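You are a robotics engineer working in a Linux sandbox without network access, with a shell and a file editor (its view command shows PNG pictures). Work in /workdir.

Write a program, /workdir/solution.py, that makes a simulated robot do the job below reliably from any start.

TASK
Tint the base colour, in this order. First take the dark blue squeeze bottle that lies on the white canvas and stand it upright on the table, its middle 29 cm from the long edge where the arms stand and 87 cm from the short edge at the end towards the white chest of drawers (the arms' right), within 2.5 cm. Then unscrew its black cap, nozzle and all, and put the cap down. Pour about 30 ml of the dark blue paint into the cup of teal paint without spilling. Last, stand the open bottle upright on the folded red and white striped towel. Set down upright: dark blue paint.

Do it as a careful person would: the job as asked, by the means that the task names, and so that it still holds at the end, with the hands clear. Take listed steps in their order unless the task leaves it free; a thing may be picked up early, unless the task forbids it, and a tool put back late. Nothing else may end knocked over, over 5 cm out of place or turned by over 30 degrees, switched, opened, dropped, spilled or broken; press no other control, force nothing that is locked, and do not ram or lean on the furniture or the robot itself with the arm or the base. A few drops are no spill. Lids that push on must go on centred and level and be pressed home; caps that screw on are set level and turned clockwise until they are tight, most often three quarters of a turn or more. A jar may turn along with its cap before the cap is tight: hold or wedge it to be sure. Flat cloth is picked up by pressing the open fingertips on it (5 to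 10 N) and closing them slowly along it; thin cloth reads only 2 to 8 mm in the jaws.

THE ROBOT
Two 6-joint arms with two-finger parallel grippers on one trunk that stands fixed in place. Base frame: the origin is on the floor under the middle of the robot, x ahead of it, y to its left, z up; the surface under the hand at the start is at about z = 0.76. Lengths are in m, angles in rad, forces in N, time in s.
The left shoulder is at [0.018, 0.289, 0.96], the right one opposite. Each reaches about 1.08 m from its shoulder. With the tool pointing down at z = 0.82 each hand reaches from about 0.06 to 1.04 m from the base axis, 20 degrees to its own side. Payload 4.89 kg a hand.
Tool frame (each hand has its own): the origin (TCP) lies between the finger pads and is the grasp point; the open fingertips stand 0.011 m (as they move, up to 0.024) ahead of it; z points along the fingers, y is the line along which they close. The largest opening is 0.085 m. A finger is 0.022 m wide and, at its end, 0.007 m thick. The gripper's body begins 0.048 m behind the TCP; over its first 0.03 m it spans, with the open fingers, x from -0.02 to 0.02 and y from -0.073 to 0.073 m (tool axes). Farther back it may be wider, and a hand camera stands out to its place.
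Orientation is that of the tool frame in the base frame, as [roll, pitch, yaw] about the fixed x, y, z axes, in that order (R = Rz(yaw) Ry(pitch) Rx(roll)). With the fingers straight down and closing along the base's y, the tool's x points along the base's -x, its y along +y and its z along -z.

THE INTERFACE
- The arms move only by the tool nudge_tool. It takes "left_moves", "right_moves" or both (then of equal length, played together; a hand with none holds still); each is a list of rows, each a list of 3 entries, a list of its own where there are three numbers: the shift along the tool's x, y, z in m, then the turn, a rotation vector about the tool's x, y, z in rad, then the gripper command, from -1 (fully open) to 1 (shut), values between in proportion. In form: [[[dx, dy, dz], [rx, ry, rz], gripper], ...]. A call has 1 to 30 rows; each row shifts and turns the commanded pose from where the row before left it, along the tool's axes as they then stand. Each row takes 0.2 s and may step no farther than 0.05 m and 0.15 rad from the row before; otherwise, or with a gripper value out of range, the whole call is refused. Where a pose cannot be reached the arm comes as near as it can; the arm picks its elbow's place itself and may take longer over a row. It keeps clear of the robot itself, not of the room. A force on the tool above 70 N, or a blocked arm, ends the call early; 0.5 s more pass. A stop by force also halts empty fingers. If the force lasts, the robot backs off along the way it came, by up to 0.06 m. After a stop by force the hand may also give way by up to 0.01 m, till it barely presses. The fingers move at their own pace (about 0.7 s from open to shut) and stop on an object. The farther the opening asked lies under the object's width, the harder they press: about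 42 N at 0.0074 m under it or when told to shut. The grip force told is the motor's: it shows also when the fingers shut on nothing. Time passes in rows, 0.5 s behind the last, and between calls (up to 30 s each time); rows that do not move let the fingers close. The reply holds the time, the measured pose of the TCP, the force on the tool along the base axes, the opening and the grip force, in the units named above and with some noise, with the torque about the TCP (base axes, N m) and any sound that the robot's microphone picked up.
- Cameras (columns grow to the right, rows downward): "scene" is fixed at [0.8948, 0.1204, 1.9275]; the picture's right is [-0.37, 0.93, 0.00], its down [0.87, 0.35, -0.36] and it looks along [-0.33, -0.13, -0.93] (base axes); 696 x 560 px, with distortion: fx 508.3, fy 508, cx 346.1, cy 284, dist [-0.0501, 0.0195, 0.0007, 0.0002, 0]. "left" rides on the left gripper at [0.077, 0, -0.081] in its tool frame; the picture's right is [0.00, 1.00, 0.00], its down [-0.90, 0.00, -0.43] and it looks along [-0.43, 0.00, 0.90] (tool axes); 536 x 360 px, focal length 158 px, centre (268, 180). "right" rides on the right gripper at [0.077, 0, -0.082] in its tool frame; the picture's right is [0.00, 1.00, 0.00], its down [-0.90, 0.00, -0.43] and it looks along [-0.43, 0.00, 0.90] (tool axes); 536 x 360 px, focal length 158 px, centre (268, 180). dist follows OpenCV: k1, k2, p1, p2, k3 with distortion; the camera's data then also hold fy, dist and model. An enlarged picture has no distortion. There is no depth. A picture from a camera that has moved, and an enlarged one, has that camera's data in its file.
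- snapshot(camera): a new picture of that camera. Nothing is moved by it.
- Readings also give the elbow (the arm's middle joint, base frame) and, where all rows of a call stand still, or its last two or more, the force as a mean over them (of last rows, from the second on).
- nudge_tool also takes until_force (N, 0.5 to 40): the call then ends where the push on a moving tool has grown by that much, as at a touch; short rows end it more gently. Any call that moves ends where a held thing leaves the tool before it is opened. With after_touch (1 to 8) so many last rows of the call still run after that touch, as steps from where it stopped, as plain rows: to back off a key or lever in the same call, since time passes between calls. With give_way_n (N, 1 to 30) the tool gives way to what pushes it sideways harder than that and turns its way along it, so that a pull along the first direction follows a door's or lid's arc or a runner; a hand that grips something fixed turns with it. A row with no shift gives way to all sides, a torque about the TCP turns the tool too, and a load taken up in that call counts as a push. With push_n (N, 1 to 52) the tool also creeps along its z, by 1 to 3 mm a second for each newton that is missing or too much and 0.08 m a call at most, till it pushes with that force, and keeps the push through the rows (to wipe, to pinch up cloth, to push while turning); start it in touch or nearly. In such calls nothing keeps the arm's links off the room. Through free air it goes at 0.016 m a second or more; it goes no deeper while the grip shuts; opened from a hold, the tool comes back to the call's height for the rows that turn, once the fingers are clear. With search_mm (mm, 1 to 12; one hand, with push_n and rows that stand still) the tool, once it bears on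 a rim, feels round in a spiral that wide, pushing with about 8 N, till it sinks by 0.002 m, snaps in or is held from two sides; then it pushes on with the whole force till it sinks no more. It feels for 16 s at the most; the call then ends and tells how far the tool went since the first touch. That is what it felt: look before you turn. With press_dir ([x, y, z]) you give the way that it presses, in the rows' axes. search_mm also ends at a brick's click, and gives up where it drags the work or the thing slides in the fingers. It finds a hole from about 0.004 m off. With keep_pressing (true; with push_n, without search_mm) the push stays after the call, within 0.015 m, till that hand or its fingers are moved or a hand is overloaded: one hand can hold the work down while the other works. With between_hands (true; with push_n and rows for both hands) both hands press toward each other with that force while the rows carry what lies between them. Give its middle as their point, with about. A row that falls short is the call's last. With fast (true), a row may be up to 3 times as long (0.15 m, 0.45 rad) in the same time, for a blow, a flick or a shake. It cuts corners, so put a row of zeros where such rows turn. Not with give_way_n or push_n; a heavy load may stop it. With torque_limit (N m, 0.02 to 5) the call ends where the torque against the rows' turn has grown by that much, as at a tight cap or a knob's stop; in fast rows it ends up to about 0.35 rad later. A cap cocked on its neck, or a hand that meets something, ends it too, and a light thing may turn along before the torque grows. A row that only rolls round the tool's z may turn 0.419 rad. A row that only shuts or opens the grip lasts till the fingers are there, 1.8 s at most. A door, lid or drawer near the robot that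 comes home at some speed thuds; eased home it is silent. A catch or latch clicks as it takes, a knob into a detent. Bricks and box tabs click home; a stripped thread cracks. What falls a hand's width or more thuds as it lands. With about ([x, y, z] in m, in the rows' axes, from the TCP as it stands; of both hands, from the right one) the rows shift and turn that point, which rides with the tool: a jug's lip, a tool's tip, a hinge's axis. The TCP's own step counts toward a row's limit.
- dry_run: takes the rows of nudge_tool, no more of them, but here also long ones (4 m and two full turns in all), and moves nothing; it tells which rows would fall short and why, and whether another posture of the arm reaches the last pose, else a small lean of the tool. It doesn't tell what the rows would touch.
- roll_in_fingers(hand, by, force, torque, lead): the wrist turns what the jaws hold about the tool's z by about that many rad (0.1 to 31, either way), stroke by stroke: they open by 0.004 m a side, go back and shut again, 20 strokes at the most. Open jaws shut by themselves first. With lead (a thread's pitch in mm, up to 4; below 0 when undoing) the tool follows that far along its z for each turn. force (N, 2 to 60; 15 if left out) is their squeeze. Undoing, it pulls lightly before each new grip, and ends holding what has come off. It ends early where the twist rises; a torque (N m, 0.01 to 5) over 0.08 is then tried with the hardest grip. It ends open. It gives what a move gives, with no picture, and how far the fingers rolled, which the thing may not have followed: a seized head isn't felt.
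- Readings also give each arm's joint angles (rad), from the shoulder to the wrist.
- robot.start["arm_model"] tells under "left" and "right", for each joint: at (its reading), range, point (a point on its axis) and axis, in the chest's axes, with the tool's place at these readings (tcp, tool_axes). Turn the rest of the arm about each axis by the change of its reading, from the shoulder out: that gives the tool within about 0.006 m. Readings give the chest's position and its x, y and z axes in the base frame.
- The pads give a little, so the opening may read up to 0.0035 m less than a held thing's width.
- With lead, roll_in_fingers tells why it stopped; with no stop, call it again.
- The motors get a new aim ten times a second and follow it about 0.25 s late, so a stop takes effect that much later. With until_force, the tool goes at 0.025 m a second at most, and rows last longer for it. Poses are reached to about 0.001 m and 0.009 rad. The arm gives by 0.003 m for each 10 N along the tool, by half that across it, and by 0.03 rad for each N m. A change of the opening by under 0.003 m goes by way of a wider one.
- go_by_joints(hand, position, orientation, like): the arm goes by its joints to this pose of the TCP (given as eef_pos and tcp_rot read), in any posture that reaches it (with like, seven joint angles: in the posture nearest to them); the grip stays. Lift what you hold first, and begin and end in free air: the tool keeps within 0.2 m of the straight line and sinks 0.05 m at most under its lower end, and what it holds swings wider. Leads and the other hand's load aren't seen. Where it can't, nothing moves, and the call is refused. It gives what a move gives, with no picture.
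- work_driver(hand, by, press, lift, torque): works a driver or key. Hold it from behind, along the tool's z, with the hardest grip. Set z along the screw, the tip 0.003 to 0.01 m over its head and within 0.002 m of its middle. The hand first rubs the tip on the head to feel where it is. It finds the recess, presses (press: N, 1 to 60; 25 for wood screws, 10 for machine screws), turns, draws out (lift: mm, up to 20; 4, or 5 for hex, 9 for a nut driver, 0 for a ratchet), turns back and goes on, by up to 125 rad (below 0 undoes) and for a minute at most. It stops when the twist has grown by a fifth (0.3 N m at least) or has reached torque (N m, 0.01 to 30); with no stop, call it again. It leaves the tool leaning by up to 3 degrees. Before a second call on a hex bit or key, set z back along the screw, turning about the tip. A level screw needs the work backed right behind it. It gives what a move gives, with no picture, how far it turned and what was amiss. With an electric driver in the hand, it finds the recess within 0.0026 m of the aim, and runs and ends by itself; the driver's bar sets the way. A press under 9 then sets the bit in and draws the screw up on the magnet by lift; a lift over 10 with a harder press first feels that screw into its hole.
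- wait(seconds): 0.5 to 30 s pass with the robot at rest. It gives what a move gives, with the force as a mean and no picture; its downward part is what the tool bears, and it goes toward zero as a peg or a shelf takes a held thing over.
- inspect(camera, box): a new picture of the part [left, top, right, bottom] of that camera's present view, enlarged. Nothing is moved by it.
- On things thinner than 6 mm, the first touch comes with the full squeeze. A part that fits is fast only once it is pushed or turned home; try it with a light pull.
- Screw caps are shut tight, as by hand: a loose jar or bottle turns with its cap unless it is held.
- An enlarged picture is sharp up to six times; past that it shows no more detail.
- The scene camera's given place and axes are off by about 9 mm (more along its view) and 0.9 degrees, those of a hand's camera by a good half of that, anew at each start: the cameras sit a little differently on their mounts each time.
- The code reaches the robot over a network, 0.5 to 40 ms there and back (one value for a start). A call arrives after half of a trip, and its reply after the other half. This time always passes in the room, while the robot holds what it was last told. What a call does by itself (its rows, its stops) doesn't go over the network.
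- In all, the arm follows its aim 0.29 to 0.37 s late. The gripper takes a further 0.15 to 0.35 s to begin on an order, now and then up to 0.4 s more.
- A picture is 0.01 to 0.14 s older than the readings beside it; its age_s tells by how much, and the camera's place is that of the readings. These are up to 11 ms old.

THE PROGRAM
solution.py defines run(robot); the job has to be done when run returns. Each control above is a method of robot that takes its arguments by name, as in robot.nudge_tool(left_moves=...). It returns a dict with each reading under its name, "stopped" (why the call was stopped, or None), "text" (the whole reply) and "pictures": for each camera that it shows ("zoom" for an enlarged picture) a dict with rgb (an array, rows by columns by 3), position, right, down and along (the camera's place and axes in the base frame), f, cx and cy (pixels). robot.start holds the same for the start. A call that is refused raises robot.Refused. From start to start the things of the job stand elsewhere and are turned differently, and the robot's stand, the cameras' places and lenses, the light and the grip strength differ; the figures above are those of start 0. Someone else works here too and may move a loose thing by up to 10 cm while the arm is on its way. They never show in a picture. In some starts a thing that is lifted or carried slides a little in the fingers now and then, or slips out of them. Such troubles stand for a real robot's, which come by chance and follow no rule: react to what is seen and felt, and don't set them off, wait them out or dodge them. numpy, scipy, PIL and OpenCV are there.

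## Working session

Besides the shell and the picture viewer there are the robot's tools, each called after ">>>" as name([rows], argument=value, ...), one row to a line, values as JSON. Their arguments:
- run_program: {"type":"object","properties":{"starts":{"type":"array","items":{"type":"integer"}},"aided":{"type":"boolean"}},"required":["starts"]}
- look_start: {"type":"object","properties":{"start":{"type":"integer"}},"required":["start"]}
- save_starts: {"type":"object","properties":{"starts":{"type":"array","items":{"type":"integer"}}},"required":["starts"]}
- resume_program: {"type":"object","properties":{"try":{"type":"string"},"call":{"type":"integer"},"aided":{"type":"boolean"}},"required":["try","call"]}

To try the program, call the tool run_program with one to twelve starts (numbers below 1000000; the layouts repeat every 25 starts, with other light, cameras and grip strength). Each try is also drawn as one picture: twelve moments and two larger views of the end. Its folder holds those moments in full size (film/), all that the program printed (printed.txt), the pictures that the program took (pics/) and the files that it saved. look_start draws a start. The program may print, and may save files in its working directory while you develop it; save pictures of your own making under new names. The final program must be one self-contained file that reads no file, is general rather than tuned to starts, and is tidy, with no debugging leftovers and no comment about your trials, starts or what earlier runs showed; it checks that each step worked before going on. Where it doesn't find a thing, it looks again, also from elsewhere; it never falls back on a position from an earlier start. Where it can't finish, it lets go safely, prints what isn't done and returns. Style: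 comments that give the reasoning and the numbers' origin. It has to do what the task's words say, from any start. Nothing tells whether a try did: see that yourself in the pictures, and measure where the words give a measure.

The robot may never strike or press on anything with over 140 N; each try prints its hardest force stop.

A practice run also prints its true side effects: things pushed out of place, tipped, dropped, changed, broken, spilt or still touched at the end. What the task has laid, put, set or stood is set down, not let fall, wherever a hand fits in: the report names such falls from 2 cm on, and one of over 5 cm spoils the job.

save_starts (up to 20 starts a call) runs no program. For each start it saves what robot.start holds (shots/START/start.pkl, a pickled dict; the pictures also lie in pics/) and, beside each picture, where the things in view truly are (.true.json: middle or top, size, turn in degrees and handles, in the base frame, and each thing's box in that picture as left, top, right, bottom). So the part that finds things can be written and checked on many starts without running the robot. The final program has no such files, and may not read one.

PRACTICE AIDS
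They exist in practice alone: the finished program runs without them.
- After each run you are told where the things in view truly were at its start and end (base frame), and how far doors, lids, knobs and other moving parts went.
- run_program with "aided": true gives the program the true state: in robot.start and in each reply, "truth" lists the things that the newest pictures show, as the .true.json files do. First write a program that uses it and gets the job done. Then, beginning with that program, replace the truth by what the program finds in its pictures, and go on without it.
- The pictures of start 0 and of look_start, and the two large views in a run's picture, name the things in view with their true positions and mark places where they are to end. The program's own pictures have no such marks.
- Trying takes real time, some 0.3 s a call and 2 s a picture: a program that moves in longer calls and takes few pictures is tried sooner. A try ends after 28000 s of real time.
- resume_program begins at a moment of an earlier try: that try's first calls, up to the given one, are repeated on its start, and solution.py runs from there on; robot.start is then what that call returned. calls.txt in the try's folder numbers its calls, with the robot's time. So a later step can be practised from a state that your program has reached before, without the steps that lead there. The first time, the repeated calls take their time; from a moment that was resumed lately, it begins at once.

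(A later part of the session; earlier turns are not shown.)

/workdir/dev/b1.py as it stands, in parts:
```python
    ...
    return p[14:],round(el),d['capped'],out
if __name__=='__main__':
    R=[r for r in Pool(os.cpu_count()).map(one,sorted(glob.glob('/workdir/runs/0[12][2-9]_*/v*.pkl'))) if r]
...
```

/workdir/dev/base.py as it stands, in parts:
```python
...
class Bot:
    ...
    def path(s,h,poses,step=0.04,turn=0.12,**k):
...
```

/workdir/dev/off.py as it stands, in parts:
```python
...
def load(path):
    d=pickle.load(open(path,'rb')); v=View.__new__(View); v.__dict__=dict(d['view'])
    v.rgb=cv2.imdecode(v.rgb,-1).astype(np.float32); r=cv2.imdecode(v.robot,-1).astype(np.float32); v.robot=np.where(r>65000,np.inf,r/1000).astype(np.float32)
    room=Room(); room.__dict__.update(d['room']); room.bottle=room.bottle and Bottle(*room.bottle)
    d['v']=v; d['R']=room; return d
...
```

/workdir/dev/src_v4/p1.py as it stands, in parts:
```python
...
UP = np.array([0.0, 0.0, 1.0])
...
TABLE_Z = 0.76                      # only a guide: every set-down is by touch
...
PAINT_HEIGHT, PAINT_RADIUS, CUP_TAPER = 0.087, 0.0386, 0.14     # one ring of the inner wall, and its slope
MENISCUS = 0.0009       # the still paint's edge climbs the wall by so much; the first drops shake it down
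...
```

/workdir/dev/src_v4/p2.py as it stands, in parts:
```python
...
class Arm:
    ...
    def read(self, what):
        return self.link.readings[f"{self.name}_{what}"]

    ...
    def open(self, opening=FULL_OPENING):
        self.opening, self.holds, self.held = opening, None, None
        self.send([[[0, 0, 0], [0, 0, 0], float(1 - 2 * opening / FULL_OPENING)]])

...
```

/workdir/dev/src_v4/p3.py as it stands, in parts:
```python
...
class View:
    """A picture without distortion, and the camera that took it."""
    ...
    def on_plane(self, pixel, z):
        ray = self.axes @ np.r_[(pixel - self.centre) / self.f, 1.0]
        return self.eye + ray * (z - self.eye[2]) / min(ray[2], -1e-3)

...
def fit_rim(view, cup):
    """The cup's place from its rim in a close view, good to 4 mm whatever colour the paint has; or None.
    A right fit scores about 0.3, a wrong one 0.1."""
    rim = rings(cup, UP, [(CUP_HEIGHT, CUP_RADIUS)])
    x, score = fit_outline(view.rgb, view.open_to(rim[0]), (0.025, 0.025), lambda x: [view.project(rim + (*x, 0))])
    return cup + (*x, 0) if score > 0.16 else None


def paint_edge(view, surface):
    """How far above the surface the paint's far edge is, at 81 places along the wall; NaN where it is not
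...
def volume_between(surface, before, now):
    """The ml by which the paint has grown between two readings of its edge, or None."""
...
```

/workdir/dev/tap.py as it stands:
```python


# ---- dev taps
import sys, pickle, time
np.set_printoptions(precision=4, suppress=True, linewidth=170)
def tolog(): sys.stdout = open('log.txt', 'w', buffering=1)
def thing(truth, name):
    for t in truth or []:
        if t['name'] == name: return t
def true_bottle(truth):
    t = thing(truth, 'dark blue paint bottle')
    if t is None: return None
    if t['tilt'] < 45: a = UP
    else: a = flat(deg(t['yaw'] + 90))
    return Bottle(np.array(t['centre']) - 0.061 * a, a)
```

View /workdir/runs/026_start300/film.png

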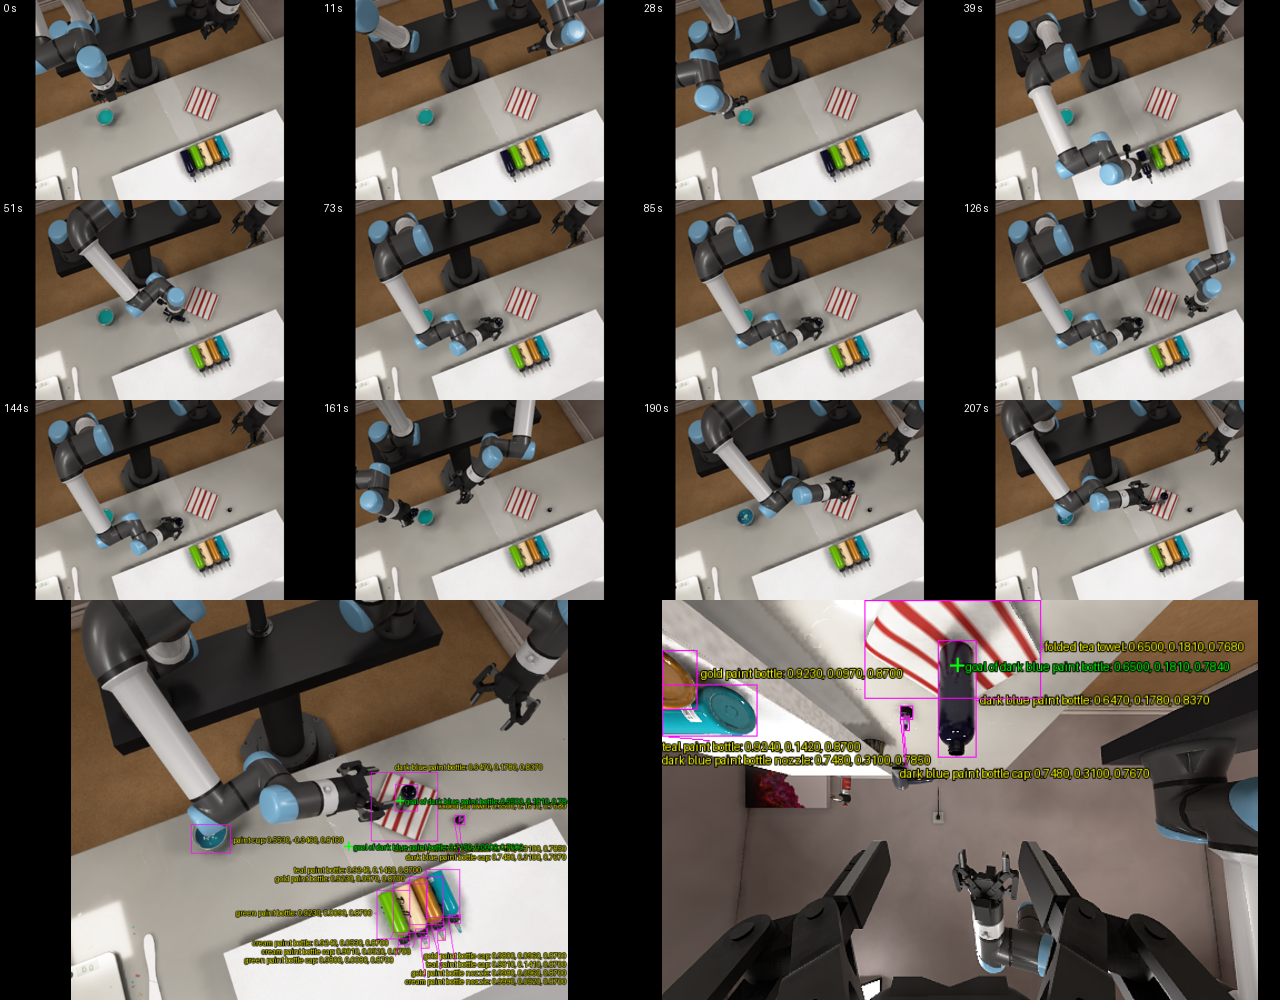

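```bash
cd /workdir; ls; ls runs | tail -20; cmp solution.py dev/solution_v4.py && echo same; wc -l src/*.py
```

```text
dev
pics
runs
shots
solution.py
src
start0
024_start119
024_start122
025_start201
025_start202
025_start204
025_start205
025_start207
025_start209
026_start300
026_start301
026_start302
026_start303
026_start304
026_start305
026_start306
026_start307
026_start308
026_start309
026_start310
026_start311
same
  209 src/p1.py
  348 src/p2.py
  414 src/p3.py
  620 src/p4.py
 1591 total
```

```bash
cd /workdir; cat src/p4.py
```

```text
# ======================================================================================== the job

class Job:
    STAND_OFF = 0.05        # the last look before a grasp is from so far back
    CAP_WIDTH = 0.024
    CAP_GRIP = 0.137        # TCP above the bottle's foot: the pads' ends are on the cap, short of the shoulder
    CAP_HANG = 0.026        # the cap's lower rim is then so far under the TCP
    FINDERS = {"cup": find_cup, "towel": find_towel}

    def __init__(self, robot):
        self.link, self.room = Link(robot), Room()
        self.arms = self.left, self.right = Arm(self.link, self.room, "left"), Arm(self.link, self.room, "right")
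        self.left.other, self.right.other = self.right, self.left
        self.sizes = {name: np.array(shot["rgb"].shape[1::-1]) for name, shot in robot.start["pictures"].items()}
        self.capped = True
        self.located = False    # whether room.bottle can be trusted, or only serves to keep clear of
        self.crowded = 0        # the side on which the lying bottle has a neighbour
        self.poured = 0.0

    @property
    def carrier(self):
        return next((arm for arm in self.arms if arm.held), None)

    # ---- looking

    def look(self, arm=None, points=None):
        """A picture by an arm's camera, enlarged round the points if there are any, or by the scene camera.
        It is always taken by inspect, whose pictures have no distortion."""
        name = arm.name if arm else "scene"
        size = self.sizes[name]
        middle, half = size / 2, size / 2
        if points is not None:
            pixels = arm.pixels(points)
            low, high = pixels.min(axis=0) - 8, pixels.max(axis=0) + 8
            half = half * np.clip(((high - low) / size).max(), 1 / 6, 1)
            middle = np.clip((low + high) / 2, half, size - half)
        box = np.r_[middle - half, middle + half].round().astype(int).tolist()
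        view = View(self.link.call("inspect", camera=name, box=box)["pictures"]["zoom"])
        if arm:
            view = view.remounted(arm.mount)
        for each in self.arms:
            if each is not arm:
                view.hide(each.body())
        if arm:
            for part in gripper_parts(arm.gap):
                view.robot[view.cover(part @ arm.pose.R.T + arm.pose.p)] = 0
        return view

    def look_past_bottle(self, arm=None, points=None):
        """A picture in which the bottle counts as hiding what is behind it."""
        view = self.look(arm, points)
        bottle = self.carrier.bottle if self.carrier else self.room.bottle
        if bottle:
            view.robot[view.cover(rings(*bottle, BODY + (0, 0.004)))] = 0
        return view

    def overlook(self, arm, place, distance=0.36, headings=None, elevations=(75, 55, 42)):
        """Brings an empty hand's camera to where it sees a place, if the arm can; tells whether it could."""
        if arm.opening < FULL_OPENING:
            arm.open()
        plan = best_of(arm.route(arm.viewing(place, distance, heading, deg(elevation)))
                       for elevation in elevations for heading in headings or fanned(0.0, deg(35), 2))
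        if plan:
            arm.move(*plan.poses)
        return plan is not None

    def park(self, arm):
        """Takes an empty hand to its own side, high up, from where its camera sees the free strip."""
        place, heading = self.room.mark + (-0.12, 0.12 * arm.side, 0), -arm.side * deg(75)
        if np.linalg.norm(arm.pose.p - arm.viewing(place, 0.55, heading, deg(52)).p) > 0.03:
            self.overlook(arm, place, 0.55, fanned(heading, deg(25), 2), (52, 65))

    def calibrate(self, arm):
        """Finds how the camera sits, with the fingers seen against the bright table."""
        arm.open()
        for x in (0.47, 0.53, 0.41):
            R = pointing(0.0, np.pi / 2 + arm.CAMERA_TILT)          # the camera looks straight down
            arm.go(Pose(np.array([x, 0.28 * arm.side, TABLE_Z + 0.42]) - R @ arm.CAMERA, R))
            picture = self.link.call("inspect", camera=arm.name, box=[158, 156, 378, 304])["pictures"]["zoom"]
            mount = find_mount(View(picture), arm.pose)
            if mount is not None:
                arm.mount = mount
                return
        raise GiveUp(f"the {arm.name} camera does not show its fingers")

    def survey(self):
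        """Finds the table's edges, and from them the mark; then the towel, canvas, bottle and cup."""
        room, arm = self.room, self.right

        def found(what, places, find):
            for place in places:
                if self.overlook(arm, np.array([*place, TABLE_Z]), 0.43, elevations=(88, 70, 55, 45)):
                    result = find(self.look(arm), *place)
                    if result is not None:
                        return result
            raise GiveUp(f"{what} is not to be seen")

        self.calibrate(self.left)
        self.calibrate(self.right)
        room.long_edge = found("the table's long edge", [(0.42, -0.3), (0.5, -0.1), (0.35, -0.5)],
                               lambda view, x, y: find_table_edge(view, x + np.arange(-0.22, 0.2, 0.002),
                                                                  y + np.arange(-0.2, 0.2, 0.01), 0))
        room.short_edge = found("the table's short edge", [(room.long_edge + 0.14, y) for y in (-0.68, -0.55, -0.78)],
                                lambda view, x, y: find_table_edge(view, x + np.arange(-0.12, 0.06, 0.01),
                                                                   y + np.arange(-0.4, 0.1, 0.002), 1))
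        room.mark = np.array([room.long_edge + MARK_FROM_LONG_EDGE, room.short_edge + MARK_FROM_SHORT_EDGE, TABLE_Z])
        self.locate("towel", self.left)
        self.park(self.left)
        room.canvas_edge = found("the canvas", [room.mark[:2] + (0.2, y) for y in (-0.05, -0.2, 0.1)],
                                 lambda view, x, y: find_canvas_edge(view, x + np.arange(-0.2, 0.1, 0.002),
                                                                     y + np.arange(-0.3, 0.3, 0.01)))
        self.find_bottle(self.right)
        self.locate("cup", self.right)      # last, so that the teal bottle on the canvas is not taken for it

    def glance(self, name, arm=None):
        """Looks for the cup or the towel without moving, and tells whether it is in view."""
        known = getattr(self.room, name)
        around = None if known is None or arm is None else rings(known, UP, [(0.0, 0.21), (0.1, 0.16)])
        view = self.look_past_bottle(arm, around)
        place = self.FINDERS[name](view, self.room)
        # A view is good to about 4 % of its distance, so only a larger difference means that it was moved.
        if place is not None and (known is None or apart(known, place) > 0.04 * np.linalg.norm(place - view.eye)):
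            setattr(self.room, name, place)
        return place is not None

    def locate(self, name, arm):
        """Looks for the cup or the towel from above: where a glance shows it, or else all along the table."""
        room = self.room
        sweep = [room.mark + (-0.1, y * arm.side, 0) for y in (0.3, 0.0, 0.55, -0.25)]
        if self.glance(name, arm) or self.glance(name):
            sweep.insert(0, getattr(room, name))
        for place in sweep:
            if self.overlook(arm, place, 0.42, elevations=(85, 65, 50)):
                place = self.FINDERS[name](self.look_past_bottle(arm), room)
                if place is not None:
                    return setattr(room, name, place)
        raise GiveUp(f"the {name} is not to be seen")

    def refresh(self, watcher):
        """Someone may have moved the towel or the cup, which is teal only until the pour."""
        for name in ("towel",) if self.poured else ("towel", "cup"):
            if not self.glance(name, watcher):
                self.glance(name)

    def confirm(self, arm, *guesses):
        """Whether an enlarged picture bears out one of the guesses, which then becomes the bottle's place."""
        view = self.look(arm, np.vstack([rings(*guess, [(-0.015, 0.045), (0.145, 0.03)]) for guess in guesses]))
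        fits = list(filter(None, (fit_resting(view, guess, self.capped) for guess in guesses)))
        self.located = bool(fits)
        if fits:
            bottle = self.room.bottle = max(fits, key=lambda fit: fit[0])[1]
            on_canvas = bottle.foot[2] > TABLE_Z + CANVAS_HEIGHT - 0.01
            self.crowded = crowded_side(view, bottle) if on_canvas and not bottle.stands else 0
        return self.located

    def find_bottle(self, arm):
        """Looks where it was (or else under the hand), where the scene camera has it, and then all over the
        table and the canvas: from above, and at a slant, since a standing bottle shows little from above."""
        room = self.room

        def places():
            yield room.bottle.at(GRIP_AT) if room.bottle else at_height(arm.pose.p, TABLE_Z + CANVAS_HEIGHT)
            view = self.look()
            for blob in navy_blobs(view):
                for guess in guess_bottles(view, blob, room)[-1:]:
                    yield guess.at(GRIP_AT)
            for y, x in product((0.0, -0.3, 0.3), (0.2, -0.1)):
                yield room.mark + (x, y, 0.05)

        def spot():
            view = self.look(arm)
            candidates = (guess_bottles(view, blob, room) for blob in navy_blobs(view))
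            return any(guesses and self.confirm(arm, *guesses) for guesses in candidates)

        if not any(self.overlook(arm, place, elevations=elevations) and spot()
                   for place in places() for elevations in ((75, 55), (42, 48))):
            raise GiveUp("the bottle is not to be seen")

    def has_slid(self, arm):
        """Looks at the bottle in the fingers, and takes over its new place in them if it has one."""
        was = arm.held
        view = self.look(arm, rings(*arm.bottle, [(-0.035, 0.03), (0.07, 0.03)]))
        arm.held = fit_held(view, arm.pose, was)
        return arm.held is not was

    # ---- handling the bottle

    def grasps(self, arm):
        """(margin, way there, grasp, hold, opening) for the bottle as last seen, the most useful first."""
        bottle = self.room.bottle
        if bottle.stands:
            ways = [(holding(grip(), bottle.foot, heading), grip(), 0.064)
                    for heading in fanned(-arm.side * np.pi / 2, deg(15), 9)]
        else:
            # Beside a neighbour there is no room for a finger, so the hand rolls 30 degrees away from it:
            # one finger then ends in the groove between the two, the other just above the canvas.
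            opening = 0.051 if self.crowded else 0.058
            ways = [(*over_lying(bottle, lean, self.crowded * deg(30), opening), opening)
                    for lean in ((0.0, deg(-15)) if self.crowded else (LEAN, 0.0, deg(-20), deg(-40)))]
        for pose, held, opening in ways:
            way = arm.route(backed(pose, self.STAND_OFF), skip=("row",))
            yield arm.trace([pose], way, skip=("row", "bottle", "fingers")).margin, way, pose, held, opening

    def take(self, arm):
        """Grasps the bottle, after a last look from close by in case it was moved meanwhile."""
        before, crowded = self.room.bottle, self.crowded
        option = best_of(self.grasps(arm), ROOMY if before.stands else TIGHT)
        if option is None:
            raise OutOfReach(f"the {arm.name} hand cannot get at the bottle")
        _, way, pose, held, arm.opening = option
        arm.move(*way.poses)
        if not self.confirm(arm, *([before] if before.stands else [before, before.reversed()])):
            raise Trouble("the bottle is no longer where it was")
        bottle, self.crowded = self.room.bottle, crowded
        if bottle.axis @ before.axis < 0:
            raise Trouble("the bottle lies the other way round")
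        turn = rotation(0 * UP if bottle.stands else wrap(heading_of(bottle.axis) - heading_of(before.axis)) * UP)
        pose = Pose(bottle.foot + turn @ (pose.p - before.foot), turn @ pose.R)
        arm.move(backed(pose, 0.03))
        arm.settle(backed(pose, 0.03))
        arm.move(pose, step=0.005, ease=False, until_force=4)
        if np.linalg.norm(arm.pose.p - pose.p) > 0.004:
            raise Trouble("a finger met something on its way round the bottle")
        if not arm.shut(2 * RADIUS):
            raise Trouble("the fingers missed the bottle")
        arm.held, self.room.bottle, self.located = held, None, False

    def lift(self, arm):
        """Lifts the bottle till it is clear of everything; from beside a neighbour, slantwise away from it."""
        if self.crowded:
            arm.move(shifted(arm.pose, 0.03 * UP - self.crowded * 0.02 * np.cross(UP, arm.bottle.axis)), step=0.012)
            self.crowded = 0
        balls = np.vstack([arm.body()[-14:], arm.bottle.balls(SLIDE)])
        rise = next((z for z in np.arange(0, 0.15, 0.005) if self.room.clearance(balls + (0, 0, z, 0)) > ROOMY), 0.15)
        if rise:
            arm.move(shifted(arm.pose, rise * UP), step=0.015)

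    def lower(self, arm, pose):
        """Lowers what the hand holds till it bears on its support, which should be at about this pose."""
        for _ in range(3):
            z = arm.pose.p[2]
            if not arm.move(shifted(pose, -0.015 * UP), step=0.002, ease=False, until_force=2.5):
                raise Trouble("nothing bore the load where it was to be put down")
            if arm.pose.p[2] - pose.p[2] < 0.005 or z - arm.pose.p[2] < 0.002:      # an early touch is tried again
                return

    def set_down(self, arm, plans, still_right=lambda: True):
        """Carries the bottle to the best of plans(), which are (margin, way to above a pose, that pose),
        planning anew if it slides on the way; lowers it, lets go, draws back and looks where it is."""
        for _ in range(4):
            self.lift(arm)
            option = best_of(plans())
            if option is None:
                raise OutOfReach(f"the {arm.name} hand cannot set the bottle down")
            _, way, pose = option
            arm.move(*way.poses, step=0.03, turn=0.12)
            if not self.has_slid(arm) and still_right():
                break
        else:
            raise Trouble("the bottle or its place keeps shifting")
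        self.lower(arm, pose)
        bottle = arm.bottle
        support = self.room.support(bottle.at(GRIP_AT)) or TABLE_Z
        if bottle.stands:
            self.room.bottle = Bottle(at_height(bottle.foot, support), UP)
        else:
            self.room.bottle = Bottle(at_height(bottle.foot, support + RADIUS), flat(heading_of(bottle.axis)))
        arm.open(0.066 if bottle.stands else 0.058)
        arm.move(backed(arm.pose, 0.07 if bottle.stands else self.STAND_OFF), step=0.02)
        if not self.confirm(arm, self.room.bottle):
            raise Trouble("the bottle is not where it was put")

    def standing_plans(self, arm, feet):
        """If the bottle has swivelled in the fingers, the hand might touch the table before the bottle is
< truncated lines 277-309 >
..., arm, to_pour=False):
        """Gets the bottle into this hand, from wherever it is, held so that it can be stood up. To pour,
        it must also be held near its middle, with room for a slide."""
        for _ in range(6):
            if arm.held:
                upright = arm.bottle.stands
                slid = -arm.held.foot @ arm.held.axis > GRIP_AT + 0.015
                if (upright and not to_pour) or (abs(lean_of(arm.held) - LEAN) < deg(10) and not slid):
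                    return
            if self.carrier:
                self.put_aside(arm)
            self.park(arm.other)
            if not self.located:
                self.find_bottle(arm)
            self.refresh(arm.other)
            try:
                self.take(arm)
            except OutOfReach:
                self.park(arm)
                self.take(arm.other)
        raise Trouble("the bottle cannot be taken as it should be held")

    def stands_at(self, place, within):
        """Whether the bottle stands free, this near to a place."""
        if self.carrier:
            return False
        if not self.located:
            self.find_bottle(self.right)
        return self.room.bottle.stands and apart(self.room.bottle.foot, place) < within

    # ---- the steps

    def stand_on_mark(self):
        arm, room = self.right, self.room
        for within in (0.007, 0.007, 0.011):        # the rest of the 25 mm is for the error of the edges
            if self.stands_at(room.mark, within):
                break
            self.in_hand(arm)
            self.set_down(arm, lambda: self.standing_plans(arm, [room.mark]))
        if not self.stands_at(room.mark, 0.015):
            raise Trouble("the bottle does not end on the mark")
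        x, y, _ = room.bottle.foot
        print(f"The bottle stands at x {x:.3f}, y {y:.3f}: {x - room.long_edge:.3f} m from the long edge and "
              f"{y - room.short_edge:.3f} m from the short one.")

    def grip_cap(self):
        """The left fingers come down round the top of the bottle in the right hand, and shut. Tells
        whether they hold the cap."""
        arm, top = self.left, self.right.bottle.at(self.CAP_GRIP)

        def plans():
            for heading in fanned(deg(-60), deg(30), 3):
                pose = Pose(top, pointing(heading, np.pi / 2))
                way = arm.route(shifted(pose, 0.1 * UP))
                yield way.margin, way, pose

        option = best_of(plans())
        if option is None:
            raise Trouble("the left hand cannot get above the cap")
        _, way, pose = option
        arm.opening = 0.038
        arm.move(*way.poses, shifted(pose, 0.045 * UP))
        arm.settle(shifted(pose, 0.045 * UP))
        arm.move(pose, step=0.005, ease=False, until_force=4)
        return abs(arm.pose.p[2] - top[2]) < 0.004 and arm.shut(self.CAP_WIDTH)

    def unscrew(self):
        arm, holder = self.left, self.right
        if not self.capped:
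            return
        self.in_hand(holder)
        if not holder.bottle.stands:
            self.stand_on_mark()
            self.in_hand(holder)
        if not (arm.holds or self.grip_cap()):
            raise Trouble("the left hand did not get hold of the cap")
        # The first 0.8 rad, with the full grip, break the cap loose; the thread's pitch is about 3 mm.
        arm.send([[[0, 0, -0.00005], [0, 0, -0.1], 1.0]] * 8)
        for _ in range(3):
            arm.holds = None
            self.link.call("roll_in_fingers", hand=arm.name, by=-8, force=30, lead=-3)
            if abs(arm.gap - self.CAP_WIDTH) < 0.004 and arm.shut(self.CAP_WIDTH):      # it ends shut once it is off
                self.capped = False         # also if it slips out now; but not if it resists a light pull
                self.capped = arm.move(shifted(arm.pose, 0.012 * UP), step=0.003, ease=False, until_force=6)
                if not self.capped:
                    arm.move(shifted(arm.pose, 0.025 * UP))
                    return
        arm.holds = None
        raise Trouble("the cap does not come off")

    def put_cap_down(self):
        arm, room = self.left, self.room
        if room.cap is not None:
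            return
        if not arm.holds:           # it has slipped out: onto the table, or back onto the neck
            if not (self.right.held and self.grip_cap()):
                print("The cap is off, but it slipped out of the fingers before it was set down.")
                return self.draw_back()
            arm.move(shifted(arm.pose, 0.04 * UP), step=0.005, ease=False)
        neck = self.right.bottle.at(MOUTH) if self.right.held else room.mark

        def plans():
            for place in room.patches(room.mark + (0.03, 0.13, 0), 0.025):
                if apart(place, neck) < 0.11:       # the knuckles would come down on the bottle
                    continue
                across = arm.trace([Pose(at_height(place, arm.pose.p[2]), arm.pose.R)], skip=("other",))
                for heading in fanned(heading_of(arm.pose.R[:, 1]) - np.pi / 2, deg(60), 3):
                    pose = Pose(place + self.CAP_HANG * UP, pointing(heading, np.pi / 2))
                    way = arm.route(shifted(pose, 0.025 * UP), across)
                    yield way.margin, way, pose

        option = best_of(plans())
        if option is None:
            raise Trouble("there is no free patch for the cap")
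        _, way, pose = option
        arm.move(*way.poses, step=0.035)
        self.lower(arm, pose)
        arm.open(0.045)
        room.cap = at_height(arm.pose.p, TABLE_Z)
        arm.move(shifted(arm.pose, 0.12 * UP), step=0.03)

    def pouring_plans(self):
        """(margin, way to above the cup, heading, the other hand's way to where it reads the level)."""
        arm, watcher, room = self.right, self.left, self.room
        surface = room.cup + PAINT_HEIGHT * UP
        # The bottle rises before it goes across, in case the cup is moved into its way.
        above = max(pouring(arm.held, room.cup, 0.0, 0.0).p[2], arm.pose.p[2])
        rise = arm.trace([Pose(at_height(arm.pose.p, above), arm.pose.R)])
        for heading in fanned(np.pi / 2, deg(20), 5):
            way = whole = arm.route(pouring(arm.held, room.cup, heading, 0.0), None if rise is NO_PLAN else rise)
            swept = []
            for tilt in deg([0, 25, 50, 75, 100]):
                whole = arm.trace([pouring(arm.held, room.cup, heading, tilt)], whole, skip=("fingers",))
                if whole is NO_PLAN:
                    break
                swept.append(arm.body(whole.q))
            else:
                # From 31 degrees up and from the front, the paint's far edge shows under the bottle's
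                # neck. It needs the bright table behind it.
                for distance, sight in product((0.28, 0.35), fanned(heading + np.pi, deg(22), 3)):
                    if room.on_table(room.cup + 0.2 * flat(sight) - (0.03, 0, 0)):
                        view = watcher.viewing(surface, distance, sight, deg(31))
                        watch = watcher.route(view, other=np.vstack(swept))
                        yield min(whole.margin, watch.margin), way, heading, watch

    def pour(self):
        arm, watcher, room = self.right, self.left, self.room
        for _ in range(4):
            if self.poured > DOSE - LEEWAY:
                return
            self.in_hand(arm, to_pour=True)
            self.park(watcher)
            self.refresh(watcher)
            self.lift(arm)
            option = best_of(self.pouring_plans())
            if option is None:
                raise Trouble("there is no clear way to pour")
            _, way, heading, watch = option
            planned = room.cup
            arm.move(*way.poses, step=0.03, turn=0.1)
            watcher.move(*watch.poses)
            if not self.poured:
                self.glance("cup", watcher)
            cup = fit_rim(self.look(watcher, rings(room.cup, UP, [(0.07, 0.06), (CUP_HEIGHT, 0.06)])), room.cup)
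            if cup is None:
                self.locate("cup", watcher)
                continue
            room.cup = cup
            self.has_slid(arm)
            if apart(cup, planned) < 0.03 and -arm.held.foot @ arm.held.axis < GRIP_AT + 0.022:
                try:
                    self.dose(arm, watcher, heading)
                finally:
                    if arm.held:
                        self.tilt(arm, heading, 0)
        if self.poured <= DOSE - LEEWAY:
            raise Trouble("the dose is not complete")

    def tilt(self, arm, heading, to):
        """Turns the bottle about its lip to a tilt in degrees; briskly back, so that the stream breaks off."""
        now = np.degrees(arm.bottle.tilt)
        tilts = np.linspace(now, to, int(abs(to - now) / 14) + 2)[1:]
        pace = dict(step=0.012, turn=0.09) if to > now else dict(step=0.02, turn=0.14)
        arm.move(*(pouring(arm.held, self.room.cup, heading, deg(tilt)) for tilt in tilts), ease=False, **pace)

    def dose(self, arm, watcher, heading):
        """Tilts the bottle till the level in the cup has risen by what is missing of the dose."""
        surface, earlier = self.room.cup + PAINT_HEIGHT * UP, self.poured
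        resting, tilt = 50.0, 73.0      # the paint reaches the lip at about 70 degrees

        self.tilt(arm, heading, resting)
        if self.has_slid(arm):
            self.tilt(arm, heading, resting)

        def edge():
            return paint_edge(self.look(watcher, rings(surface, UP, [(0.0, 0.045), (0.02, 0.045)])), surface)

        def read():
            volume = volume_between(surface, before, edge())
            if volume is None:
                raise Trouble("the paint's level cannot be read")
            return earlier + volume

        before = edge() - (0.0 if earlier else MENISCUS)
        if np.isfinite(before).sum() < 30:
            raise Trouble("the paint's level cannot be read")
        for _ in range(4):
            self.tilt(arm, heading, tilt)
            history = []
            while tilt < 100 and len(history) < 60:
                volume, now = read(), self.link.readings["t"]
                history.append((now, volume))
                then, was = history[-min(3, len(history))]
                rate = max(0.0, (volume - was) / max(now - then, 0.7))
                # About 2 ml are in the stream, and it runs on for half a second when the bottle goes back.
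                self.poured = volume + 2.0 + 0.5 * rate
                missing = DOSE - self.poured
                if missing <= 0 or self.has_slid(arm):
                    break
                if rate < 1.0 + 0.15 * missing:     # a degree more lets out 4 to 5 ml more in the end
                    tilt += float(np.clip(missing / 16, 0.5, 1.5))
                self.tilt(arm, heading, tilt)
            self.tilt(arm, heading, resting)
            self.link.call("wait", seconds=1.0)
            self.poured = max(read(), 0.1)
            if self.poured > DOSE - LEEWAY:
                return
            tilt -= 2 if missing <= 0 else 7        # after a slide the tilt is only known to that

    def stand_on_towel(self):
        """If the right hand does not reach the towel, it puts the bottle aside for the left one."""
        room, aims = self.room, []

        def plans(arm):
            aims.append(room.towel)
            nearer = 0.03 * flat(heading_of(arm.base - room.towel))
            return self.standing_plans(arm, [room.towel + TOWEL_HEIGHT * UP + k * nearer for k in (0, 1)])

        def still_there(watcher):
            self.refresh(watcher)
            return aims[-1] is room.towel

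        for arm in (self.right, self.left, self.right):
            if self.stands_at(room.towel, 0.045):
                break
            self.in_hand(arm)
            if arm is self.right:       # the left hand makes room, and watches the towel from beyond it
                self.overlook(self.left, room.towel + (0, 0.03, 0), 0.45, fanned(deg(-70), deg(25), 2), (52, 40))
            self.refresh(arm.other)
            try:
                self.set_down(arm, lambda: plans(arm), lambda: still_there(arm.other))
            except OutOfReach:
                continue
            self.refresh(arm.other)
        if not self.stands_at(room.towel, 0.045):
            raise Trouble("the bottle does not end on the towel")

    # ---- the whole

    def draw_back(self):
        """Empty hands go back along their fingers and up, clear of everything."""
        for arm in self.arms:
            if arm.holds is None and arm.pose.p[2] < TABLE_Z + 0.23:
                arm.open(max(arm.opening, min(arm.gap + 0.014, FULL_OPENING)))
                for back, inward in ((0.04, 0.0), (0.04, 0.08), (0.0, 0.12)):   # a stretched arm has to draw in
                    free = backed(arm.pose, back)
                    nearer = free.p + inward * flat(heading_of(arm.base - free.p))
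                    up = Pose(at_height(nearer, TABLE_Z + 0.24), free.R)
                    if arm.trace([free, up], skip=("fingers", "bottle", "row", "other")) is not NO_PLAN:
                        break
                arm.move(free, up, step=0.03)

    def attempt(self, step):
        """Does a step; after a trouble the hands draw back, and the bottle has to be found anew."""
        for count in range(6):
            try:
                if count:
                    self.located = False
                    self.draw_back()
                return step()
            except (Trouble, ValueError, cv2.error) as trouble:     # the latter two: a picture that defeats a fit
                reason = str(trouble)
                print(f"Trouble: {reason}.")
        raise GiveUp(reason)

    def leave(self):
        """Puts down whatever is still held and takes the hands away, as far as that can be done."""
        for needed, step in ((self.left.holds and not self.left.held, self.put_cap_down),
                             (self.carrier, lambda: self.carrier and self.put_aside(self.carrier)),
                             (True, self.draw_back)):
            try:
                if needed:
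                    self.attempt(step)
            except GiveUp as reason:
                print(f"The hands are not clear, because {reason}.")

    def do(self):
        steps = [(self.survey, "find the things"), (self.stand_on_mark, "stand the bottle on the mark"),
                 (self.unscrew, "unscrew the cap"), (self.put_cap_down, "put the cap down"),
                 (self.pour, "pour the paint"), (self.stand_on_towel, "stand the bottle on the towel")]
        try:
            while steps:
                self.attempt(steps[0][0])
                steps.pop(0)
            print(f"Done; about {self.poured:.0f} ml were poured.")
        except GiveUp as reason:
            print(f"Stopped, because {reason}. Not done: {', '.join(name for _, name in steps)}.")
        self.leave()


def run(robot):
    Job(robot).do()
```

```bash
cd /workdir; sed -n 80,135p runs/026_start300/calls.txt | cut -c1-220; cat runs/026_start300/printed.txt | tail -5
```

```text
80 145.6 s nudge_tool
81 152.4 s nudge_tool
82 156.6 s nudge_tool
83 156.6 s inspect
84 156.7 s inspect
85 156.8 s inspect
86 161.2 s nudge_tool
87 161.3 s inspect
88 161.4 s inspect
89 163.2 s nudge_tool
90 163.3 s inspect
91 163.3 s inspect
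92 164.2 s nudge_tool
93 164.2 s inspect
94 164.3 s inspect
95 165.2 s nudge_tool
96 165.2 s inspect
97 165.3 s inspect
98 166.2 s nudge_tool
99 166.2 s inspect
100 166.2 s inspect
101 167.1 s nudge_tool
102 167.1 s inspect
103 167.2 s inspect
104 168.1 s nudge_tool
105 168.1 s inspect
106 168.1 s inspect
107 169.0 s nudge_tool
108 169.0 s inspect
109 169.1 s inspect
110 170.0 s nudge_tool
111 170.0 s inspect
112 170.1 s inspect
113 170.9 s nudge_tool
114 171.0 s inspect
115 171.0 s inspect
116 171.9 s nudge_tool
117 171.9 s inspect
118 172.0 s inspect
119 172.9 s nudge_tool
120 172.9 s inspect
121 173.0 s inspect
122 173.9 s nudge_tool
123 173.9 s inspect
124 175.8 s nudge_tool
125 177.3 s wait
126 177.3 s inspect
127 179.5 s nudge_tool
128 183.8 s nudge_tool
129 183.8 s inspect
130 190.5 s nudge_tool
131 192.3 s nudge_tool
132 192.4 s inspect
133 193.8 s inspect
134 199.6 s nudge_tool
135 201.0 s nudge_tool
The bottle stands at x 0.719, y 0.004: 0.290 m from the long edge and 0.873 m from the short one.
Done; about 34 ml were poured.
```

```bash
cd /workdir; sed -n '/^def paint_edge/,$p' src/p3.py; grep -n "DOSE\|LEEWAY\|MENISCUS\|PAINT_HEIGHT" src/p1.py
```

```text
def paint_edge(view, surface):
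    """How far above the surface the paint's far edge is, at 81 places along the wall; NaN where it is not
    clear. Both paints have next to no red, while the table shows through the wall above them."""
    angles = heading_of(surface - view.eye) + np.linspace(-1.0, 1.0, 81)
    rises = np.arange(-0.0045, 0.017, 0.0001)
    pixels = view.project(np.array([paint_ring(surface, rise, angles) for rise in rises]))
    edge = np.full(len(angles), np.nan)
    for k, red in enumerate(sample(cv2.GaussianBlur(view.rgb[..., 0], (0, 0), 0.6), pixels).T):
        paint, wall = np.median(red[:20]), np.median(red[-40:])
        half = (paint + wall) / 2
        clear = np.flatnonzero(np.convolve(red > half, np.ones(30), "valid") == 30)     # 3 mm of bare wall
        if wall > 1.5 * paint + 20 and len(clear) and clear[0] > 0:
            edge[k] = np.interp(half, red[clear[0] - 1:clear[0] + 1], rises[clear[0] - 1:clear[0] + 1])
    return edge


def volume_between(surface, before, now):
    """The ml by which the paint has grown between two readings of its edge, or None."""
    rises = (now - before)[np.isfinite(now - before)]
    if len(rises) < 20:
        return None
    rise = np.median(rises)
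    radius = apart(paint_ring(surface, rise / 2, np.zeros(1))[0], surface)
    return float(1e6 * np.pi * radius ** 2 * rise)
23:DOSE, LEEWAY = 30.0, 3.5            # less than the leeway is not topped up: that could not be done finer
36:PAINT_HEIGHT, PAINT_RADIUS, CUP_TAPER = 0.087, 0.0386, 0.14     # one ring of the inner wall, and its slope
37:MENISCUS = 0.0009       # the still paint's edge climbs the wall by so much; the first drops shake it down
```

```bash
cd /workdir; ls runs/026_start300/pics | head -80 | tr '\n' ' '; cat runs/026_start300/pics/088_zoom.json; sed -n 1,60p src/p3.py; cat dev/a1.py
```

```text
000_left.json 000_left.png 000_right.json 000_right.png 000_scene.json 000_scene.png 003_zoom.json 003_zoom.png 007_zoom.json 007_zoom.png 009_zoom.json 009_zoom.png 011_zoom.json 011_zoom.png 012_zoom.json 012_zoom.png 015_zoom.json 015_zoom.png 020_zoom.json 020_zoom.png 022_zoom.json 022_zoom.png 023_zoom.json 023_zoom.png 024_zoom.json 024_zoom.png 027_zoom.json 027_zoom.png 028_zoom.json 028_zoom.png 029_zoom.json 029_zoom.png 031_zoom.json 031_zoom.png 042_zoom.json 042_zoom.png 047_zoom.json 047_zoom.png 048_zoom.json 048_zoom.png 049_zoom.json 049_zoom.png 051_zoom.json 051_zoom.png 060_zoom.json 060_zoom.png 065_zoom.json 065_zoom.png 066_zoom.json 066_zoom.png 067_zoom.json 067_zoom.png 070_zoom.json 070_zoom.png 097_zoom.json 097_zoom.png 098_zoom.json 098_zoom.png 103_zoom.json 103_zoom.png 104_zoom.json 104_zoom.png 105_zoom.json 105_zoom.png 108_zoom.json 108_zoom.png 109_zoom.json 109_zoom.png 111_zoom.json 111_zoom.png 112_zoom.json 112_zoom.png 114_zoom.json 114_zoom.png 115_zoom.json 115_zoom.png 117_zoom.json 117_zoom.png 118_zoom.json 118_zoom.png 

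# ======================================================================================== pictures

class View:
    """A picture without distortion, and the camera that took it."""

    def __init__(self, picture):
        self.rgb = np.asarray(picture["rgb"], np.float32)
        self.eye = np.asarray(picture["position"])
        self.axes = np.column_stack([picture[name] for name in ("right", "down", "along")])
        self.f, self.centre = picture["f"], np.array([picture["cx"], picture["cy"]]) - 0.5
        self.robot = np.full(self.rgb.shape[:2], np.inf, np.float32)    # how far away the robot is in a pixel

    def remounted(self, error):
        """The same picture from a camera that is shifted (in its own axes) and rolled by error."""
        view = copy(self)
        view.eye, view.axes = self.eye + self.axes @ error[:3], self.axes @ rotation(error[3] * UP)
        return view

    def project(self, points):
        local = (points - self.eye) @ self.axes
        return self.centre + self.f * local[..., :2] / np.maximum(local[..., 2:], 1e-3)

    def on_plane(self, pixel, z):
        ray = self.axes @ np.r_[(pixel - self.centre) / self.f, 1.0]
        return self.eye + ray * (z - self.eye[2]) / min(ray[2], -1e-3)

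    def cover(self, points):
        """The pixels that a convex thing covers."""
        mask = np.zeros(self.robot.shape, np.uint8)
        corners = cv2.convexHull(np.clip(self.project(points) * 8, -1e6, 1e6).round().astype(np.int32))
        return cv2.fillConvexPoly(mask, corners, 1, shift=3) > 0

    def hide(self, balls):
        for ball in sorted(balls, key=lambda ball: -np.linalg.norm(ball[:3] - self.eye)):
            distance, depth = np.linalg.norm(ball[:3] - self.eye), (ball[:3] - self.eye) @ self.axes[:, 2]
            if depth > max(ball[3], 0.3 * distance):
                u, v = self.project(ball[:3]).round().astype(int).tolist()
                cv2.circle(self.robot, (u, v), int(self.f * ball[3] * distance / depth ** 2), float(distance), -1)

    def open_to(self, point):
        """The pixels in which no part of the robot is nearer than the point."""
        return self.robot > np.linalg.norm(point - self.eye)

    def colours(self):
        """Red, green and blue as shares of the grey table's or the canvas's, which make up the brighter
        half of every view: that takes out the exposure and the colour cast."""
        rgb = cv2.GaussianBlur(self.rgb, (0, 0), 0.8)
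        free = rgb[np.isinf(self.robot) & (rgb.max(axis=2) < 250)]
        if len(free) < 100:
            free = rgb.reshape(-1, 3)
        darkest = free.min(axis=1)
        return np.moveaxis(rgb / (np.median(free[darkest >= np.median(darkest)], axis=0) + 1), 2, 0)

    def from_above(self, image, z, xs, ys):
        """An image laid out on a level plane, rows along x; NaN where the plane is not seen."""
        points = np.stack(np.broadcast_arrays(xs[:, None], ys[None, :], z), axis=-1)
        return sample(np.where(np.isinf(self.robot), image, np.nan), self.project(points))

exec(open('/workdir/dev/off.py').read())
ims=[]
for a in sys.argv[2:]:
    s,n=a.split(':'); d=load(f'/workdir/runs/{sys.argv[1]}_start{s}/v{int(n):03d}.pkl'); v=d['v']; b=true_bottle(d['truth']); im=shaded(v)
    if b: im=draw(v,[rings(*b,BODY),rings(*b,CAP)],im=im)
    cv2.putText(im,a+' '+' '.join(d['who']),(4,14),0,.45,(255,0,0)); ims.append(im); print(a,v.eye,v.f)
save(ims,3 if len(ims)>4 else 2)cat: runs/026_start300/pics/088_zoom.json: No such file or directory
```

```bash
cd /workdir; cat dev/off.py; cat runs/026_start300/pics/108_zoom.json; ls runs/026_start300/pics | grep png | tr '\n' ' '
```

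```text
import glob,sys,pickle,time
for p in('p1','p2','p3'): exec(open(f'/workdir/src/{p}.py').read())
exec(open('/workdir/dev/tap.py').read())
def pose_of(read,h): return Pose(np.array(read[h+'_eef_pos']),Rotation.from_euler('xyz',read[h+'_tcp_rot']).as_matrix())
def mkview(e,h,mount):
    v=View(e['pic']).remounted(mount); P=pose_of(e['read'],h)
    for part in gripper_parts(e['read'][h+'_finger_gap']): v.robot[v.cover(part@P.R.T+P.p)]=0
    return v
def draw(v,parts,col=(0,255,0),im=None,k=1):
    im=np.ascontiguousarray(v.rgb.clip(0,255).astype(np.uint8)) if im is None else im
    for p in parts: cv2.polylines(im,[cv2.convexHull((v.project(p)*16).round().astype(np.int32))],True,col,1,cv2.LINE_AA,4)
    return im
def save(ims,cols,name='/workdir/dev/v.png'):
    h=max(i.shape[0] for i in ims); w=max(i.shape[1] for i in ims)
    ims=[np.pad(i,((0,h-i.shape[0]),(0,w-i.shape[1]),(0,0))) for i in ims]; ims+=[0*ims[0]]*(-len(ims)%cols)
    cv2.imwrite(name,np.vstack([np.hstack(ims[i:i+cols]) for i in range(0,len(ims),cols)])[...,::-1])
def load(path):
    d=pickle.load(open(path,'rb')); v=View.__new__(View); v.__dict__=dict(d['view'])
    v.rgb=cv2.imdecode(v.rgb,-1).astype(np.float32); r=cv2.imdecode(v.robot,-1).astype(np.float32); v.robot=np.where(r>65000,np.inf,r/1000).astype(np.float32)
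    room=Room(); room.__dict__.update(d['room']); room.bottle=room.bottle and Bottle(*room.bottle)
    d['v']=v; d['R']=room; return d
def shaded(v):
    im=v.rgb.copy(); im[np.isfinite(v.robot)]=im[np.isfinite(v.robot)]*0.6+(60,0,60); return np.ascontiguousarray(im.clip(0,255).astype(np.uint8))
{"position": [0.5517, -0.4932, 1.0097], "right": [-1.0, -0.0023, 0.0017], "down": [-0.0009, 0.8145, 0.5802], "along": [-0.0027, 0.5802, -0.8145], "f": 241.0, "cx": 277.9, "cy": 178.5, "age_s": 0.041}000_left.png 000_right.png 000_scene.png 003_zoom.png 007_zoom.png 009_zoom.png 011_zoom.png 012_zoom.png 015_zoom.png 020_zoom.png 022_zoom.png 023_zoom.png 024_zoom.png 027_zoom.png 028_zoom.png 029_zoom.png 031_zoom.png 042_zoom.png 047_zoom.png 048_zoom.png 049_zoom.png 051_zoom.png 060_zoom.png 065_zoom.png 066_zoom.png 067_zoom.png 070_zoom.png 097_zoom.png 098_zoom.png 103_zoom.png 104_zoom.png 105_zoom.png 108_zoom.png 109_zoom.png 111_zoom.png 112_zoom.png 114_zoom.png 115_zoom.png 117_zoom.png 118_zoom.png 120_zoom.png 121_zoom.png 123_zoom.png 124_zoom.png 126_zoom.png 127_zoom.png 129_zoom.png 130_zoom.png 133_zoom.png 134_zoom.png 136_zoom.png 137_zoom.png 139_zoom.png 140_zoom.png 142_zoom.png 143_zoom.png 145_zoom.png 148_zoom.png 152_zoom.png 156_zoom.png 157_zoom.png 162_zoom.png 163_zoom.png 164_zoom.png 
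```

```bash
cd /workdir; ls runs/026_start300; grep -i -n "cup\|teal" runs/026_start300/*.txt runs/026_start300/*.json 2>/dev/null | head; sed -n '/^def fit_rim/,/^def paint_edge/p' src/p3.py
```

```text
calls.txt
film
film.png
pics
printed.txt
solution.py
def fit_rim(view, cup):
    """The cup's place from its rim in a close view, good to 4 mm whatever colour the paint has; or None.
    A right fit scores about 0.3, a wrong one 0.1."""
    rim = rings(cup, UP, [(CUP_HEIGHT, CUP_RADIUS)])
    x, score = fit_outline(view.rgb, view.open_to(rim[0]), (0.025, 0.025), lambda x: [view.project(rim + (*x, 0))])
    return cup + (*x, 0) if score > 0.16 else None


def paint_edge(view, surface):
```

```bash
cd /workdir; cat > dev/d1.py <<'EOF'
exec(open('/workdir/dev/off.py').read())
import json,os
def rd(p):
    d=json.load(open(p.replace('.png','.json'))); d['rgb']=cv2.imread(p)[...,::-1].copy(); return View(d)
def series(run):
    ps=sorted(glob.glob(run+'/pics/*_zoom.png')); vs=[(int(os.path.basename(p)[:3]),rd(p)) for p in ps]
    # the longest run of pictures from one place = watcher
    from collections import Counter
    key=lambda v:tuple(np.round(v.eye,2))
    k=Counter(key(v) for n,v in vs).most_common(1)[0][0]
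    e=np.mean([v.eye for n,v in vs if key(v)==k],axis=0)
    w=[(n,v) for n,v in vs if np.linalg.norm(v.eye-e)<0.004]
    fs=Counter(round(v.f) for n,v in w).most_common(1)[0][0]
    lv=[(n,v) for n,v in w if abs(v.f-fs)<3]
    rimv=[v for n,v in w if n<lv[0][0]][-1]
    h,wd=lv[0][1].rgb.shape[:2]
    g=lv[0][1].on_plane(np.array([wd/2,h/2]),TABLE_Z+0.097); g[2]=TABLE_Z
    cup=fit_rim(rimv,g); cup=g if cup is None else cup
    s=cup+PAINT_HEIGHT*UP
    b=paint_edge(lv[0][1],s)-MENISCUS
    out=[]
    for n,v in lv[1:]:
        r=[vv for m,vv in vs if m==n+1 and np.linalg.norm(vv.eye-e)>0.02]
        t=np.degrees(np.arcsin(r[0].axes[2,2])) if r else np.nan
        out.append((n,volume_between(s,b,paint_edge(v,s)),t))
    return out,lv,s
if __name__=='__main__':
  for run in sys.argv[1:]:
    out,lv,s=series(run)
    t0=out[0][2]
    print(run[-8:],' '.join(f"{(v if v is not None else np.nan):.1f}@{73+abs(t-t0):.1f}" for n,v,t in out))
EOF
python3 dev/d1.py runs/026_start3*
```

```text
start300 0.9@73.0 1.8@74.9 2.9@76.1 5.2@77.4 7.8@79.2 12.1@80.1 16.8@80.1 22.5@80.4 22.2@80.1 24.4@80.3 26.7@80.6 28.5@nan 33.4@nan
start301 -0.5@73.0 1.8@74.5 2.6@75.5 5.3@77.7 8.7@78.7 12.6@79.6 16.6@80.1 21.9@79.5 22.2@80.1 23.2@79.5 26.9@80.8 28.4@nan 30.5@nan
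start302 -0.1@73.0 1.8@74.9 2.4@76.4 5.7@77.9 10.3@80.4 17.1@81.6 23.4@81.1 28.1@nan 29.4@nan
start303 0.6@73.0 1.2@74.4 2.6@75.5 4.3@77.2 9.1@79.0 12.9@79.7 15.9@79.7 21.5@80.1 22.3@79.6 23.9@79.7 25.9@80.5 27.7@nan 29.7@nan
start304 0.3@73.0 1.0@74.6 2.0@75.6 5.3@77.6 8.0@79.1 12.9@79.6 17.2@80.2 21.9@80.2 23.2@79.7 26.0@80.2 26.8@nan 28.0@nan
start305 2.1@73.0 3.6@74.9 3.8@76.4 6.1@77.5 9.1@79.4 13.0@80.2 16.7@80.2 21.9@79.9 23.4@80.5 23.9@80.0 24.4@80.4 26.9@81.1 28.2@nan 29.7@nan
start306 0.3@73.0 0.5@74.5 1.4@76.1 4.4@77.5 7.4@78.7 12.0@80.3 17.5@80.3 21.3@80.3 23.2@80.3 24.2@79.7 26.2@80.4 27.0@80.2 27.9@79.7 28.1@80.8 28.1@81.3 29.1@nan 33.3@nan
start307 0.4@73.0 1.4@75.0 2.7@75.9 6.3@77.7 8.3@78.8 13.4@79.8 16.8@80.4 21.9@79.7 22.9@80.3 26.1@79.8 26.7@nan 28.4@nan
start308 1.2@73.0 2.2@74.1 2.7@75.7 7.5@77.2 9.2@78.4 15.8@79.4 22.0@79.8 23.2@79.3 24.2@79.8 27.1@79.7 28.6@nan 30.3@nan
start309 -0.9@73.0 20.3@81.4 22.8@80.9 23.3@81.4 24.4@81.4 26.9@nan 28.6@nan
start310 -2.9@73.0 -0.1@74.7 2.1@76.2 3.5@77.7 8.1@79.2 9.0@80.0 14.7@81.6 21.3@81.6 22.3@81.0 23.7@81.6 28.5@nan 29.6@nan
start311 1.7@73.0 1.7@74.7 2.9@75.8 4.1@77.9 8.7@78.9 9.9@80.3 16.4@81.1 22.3@81.2 25.4@81.1 28.8@nan 30.1@nan
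```

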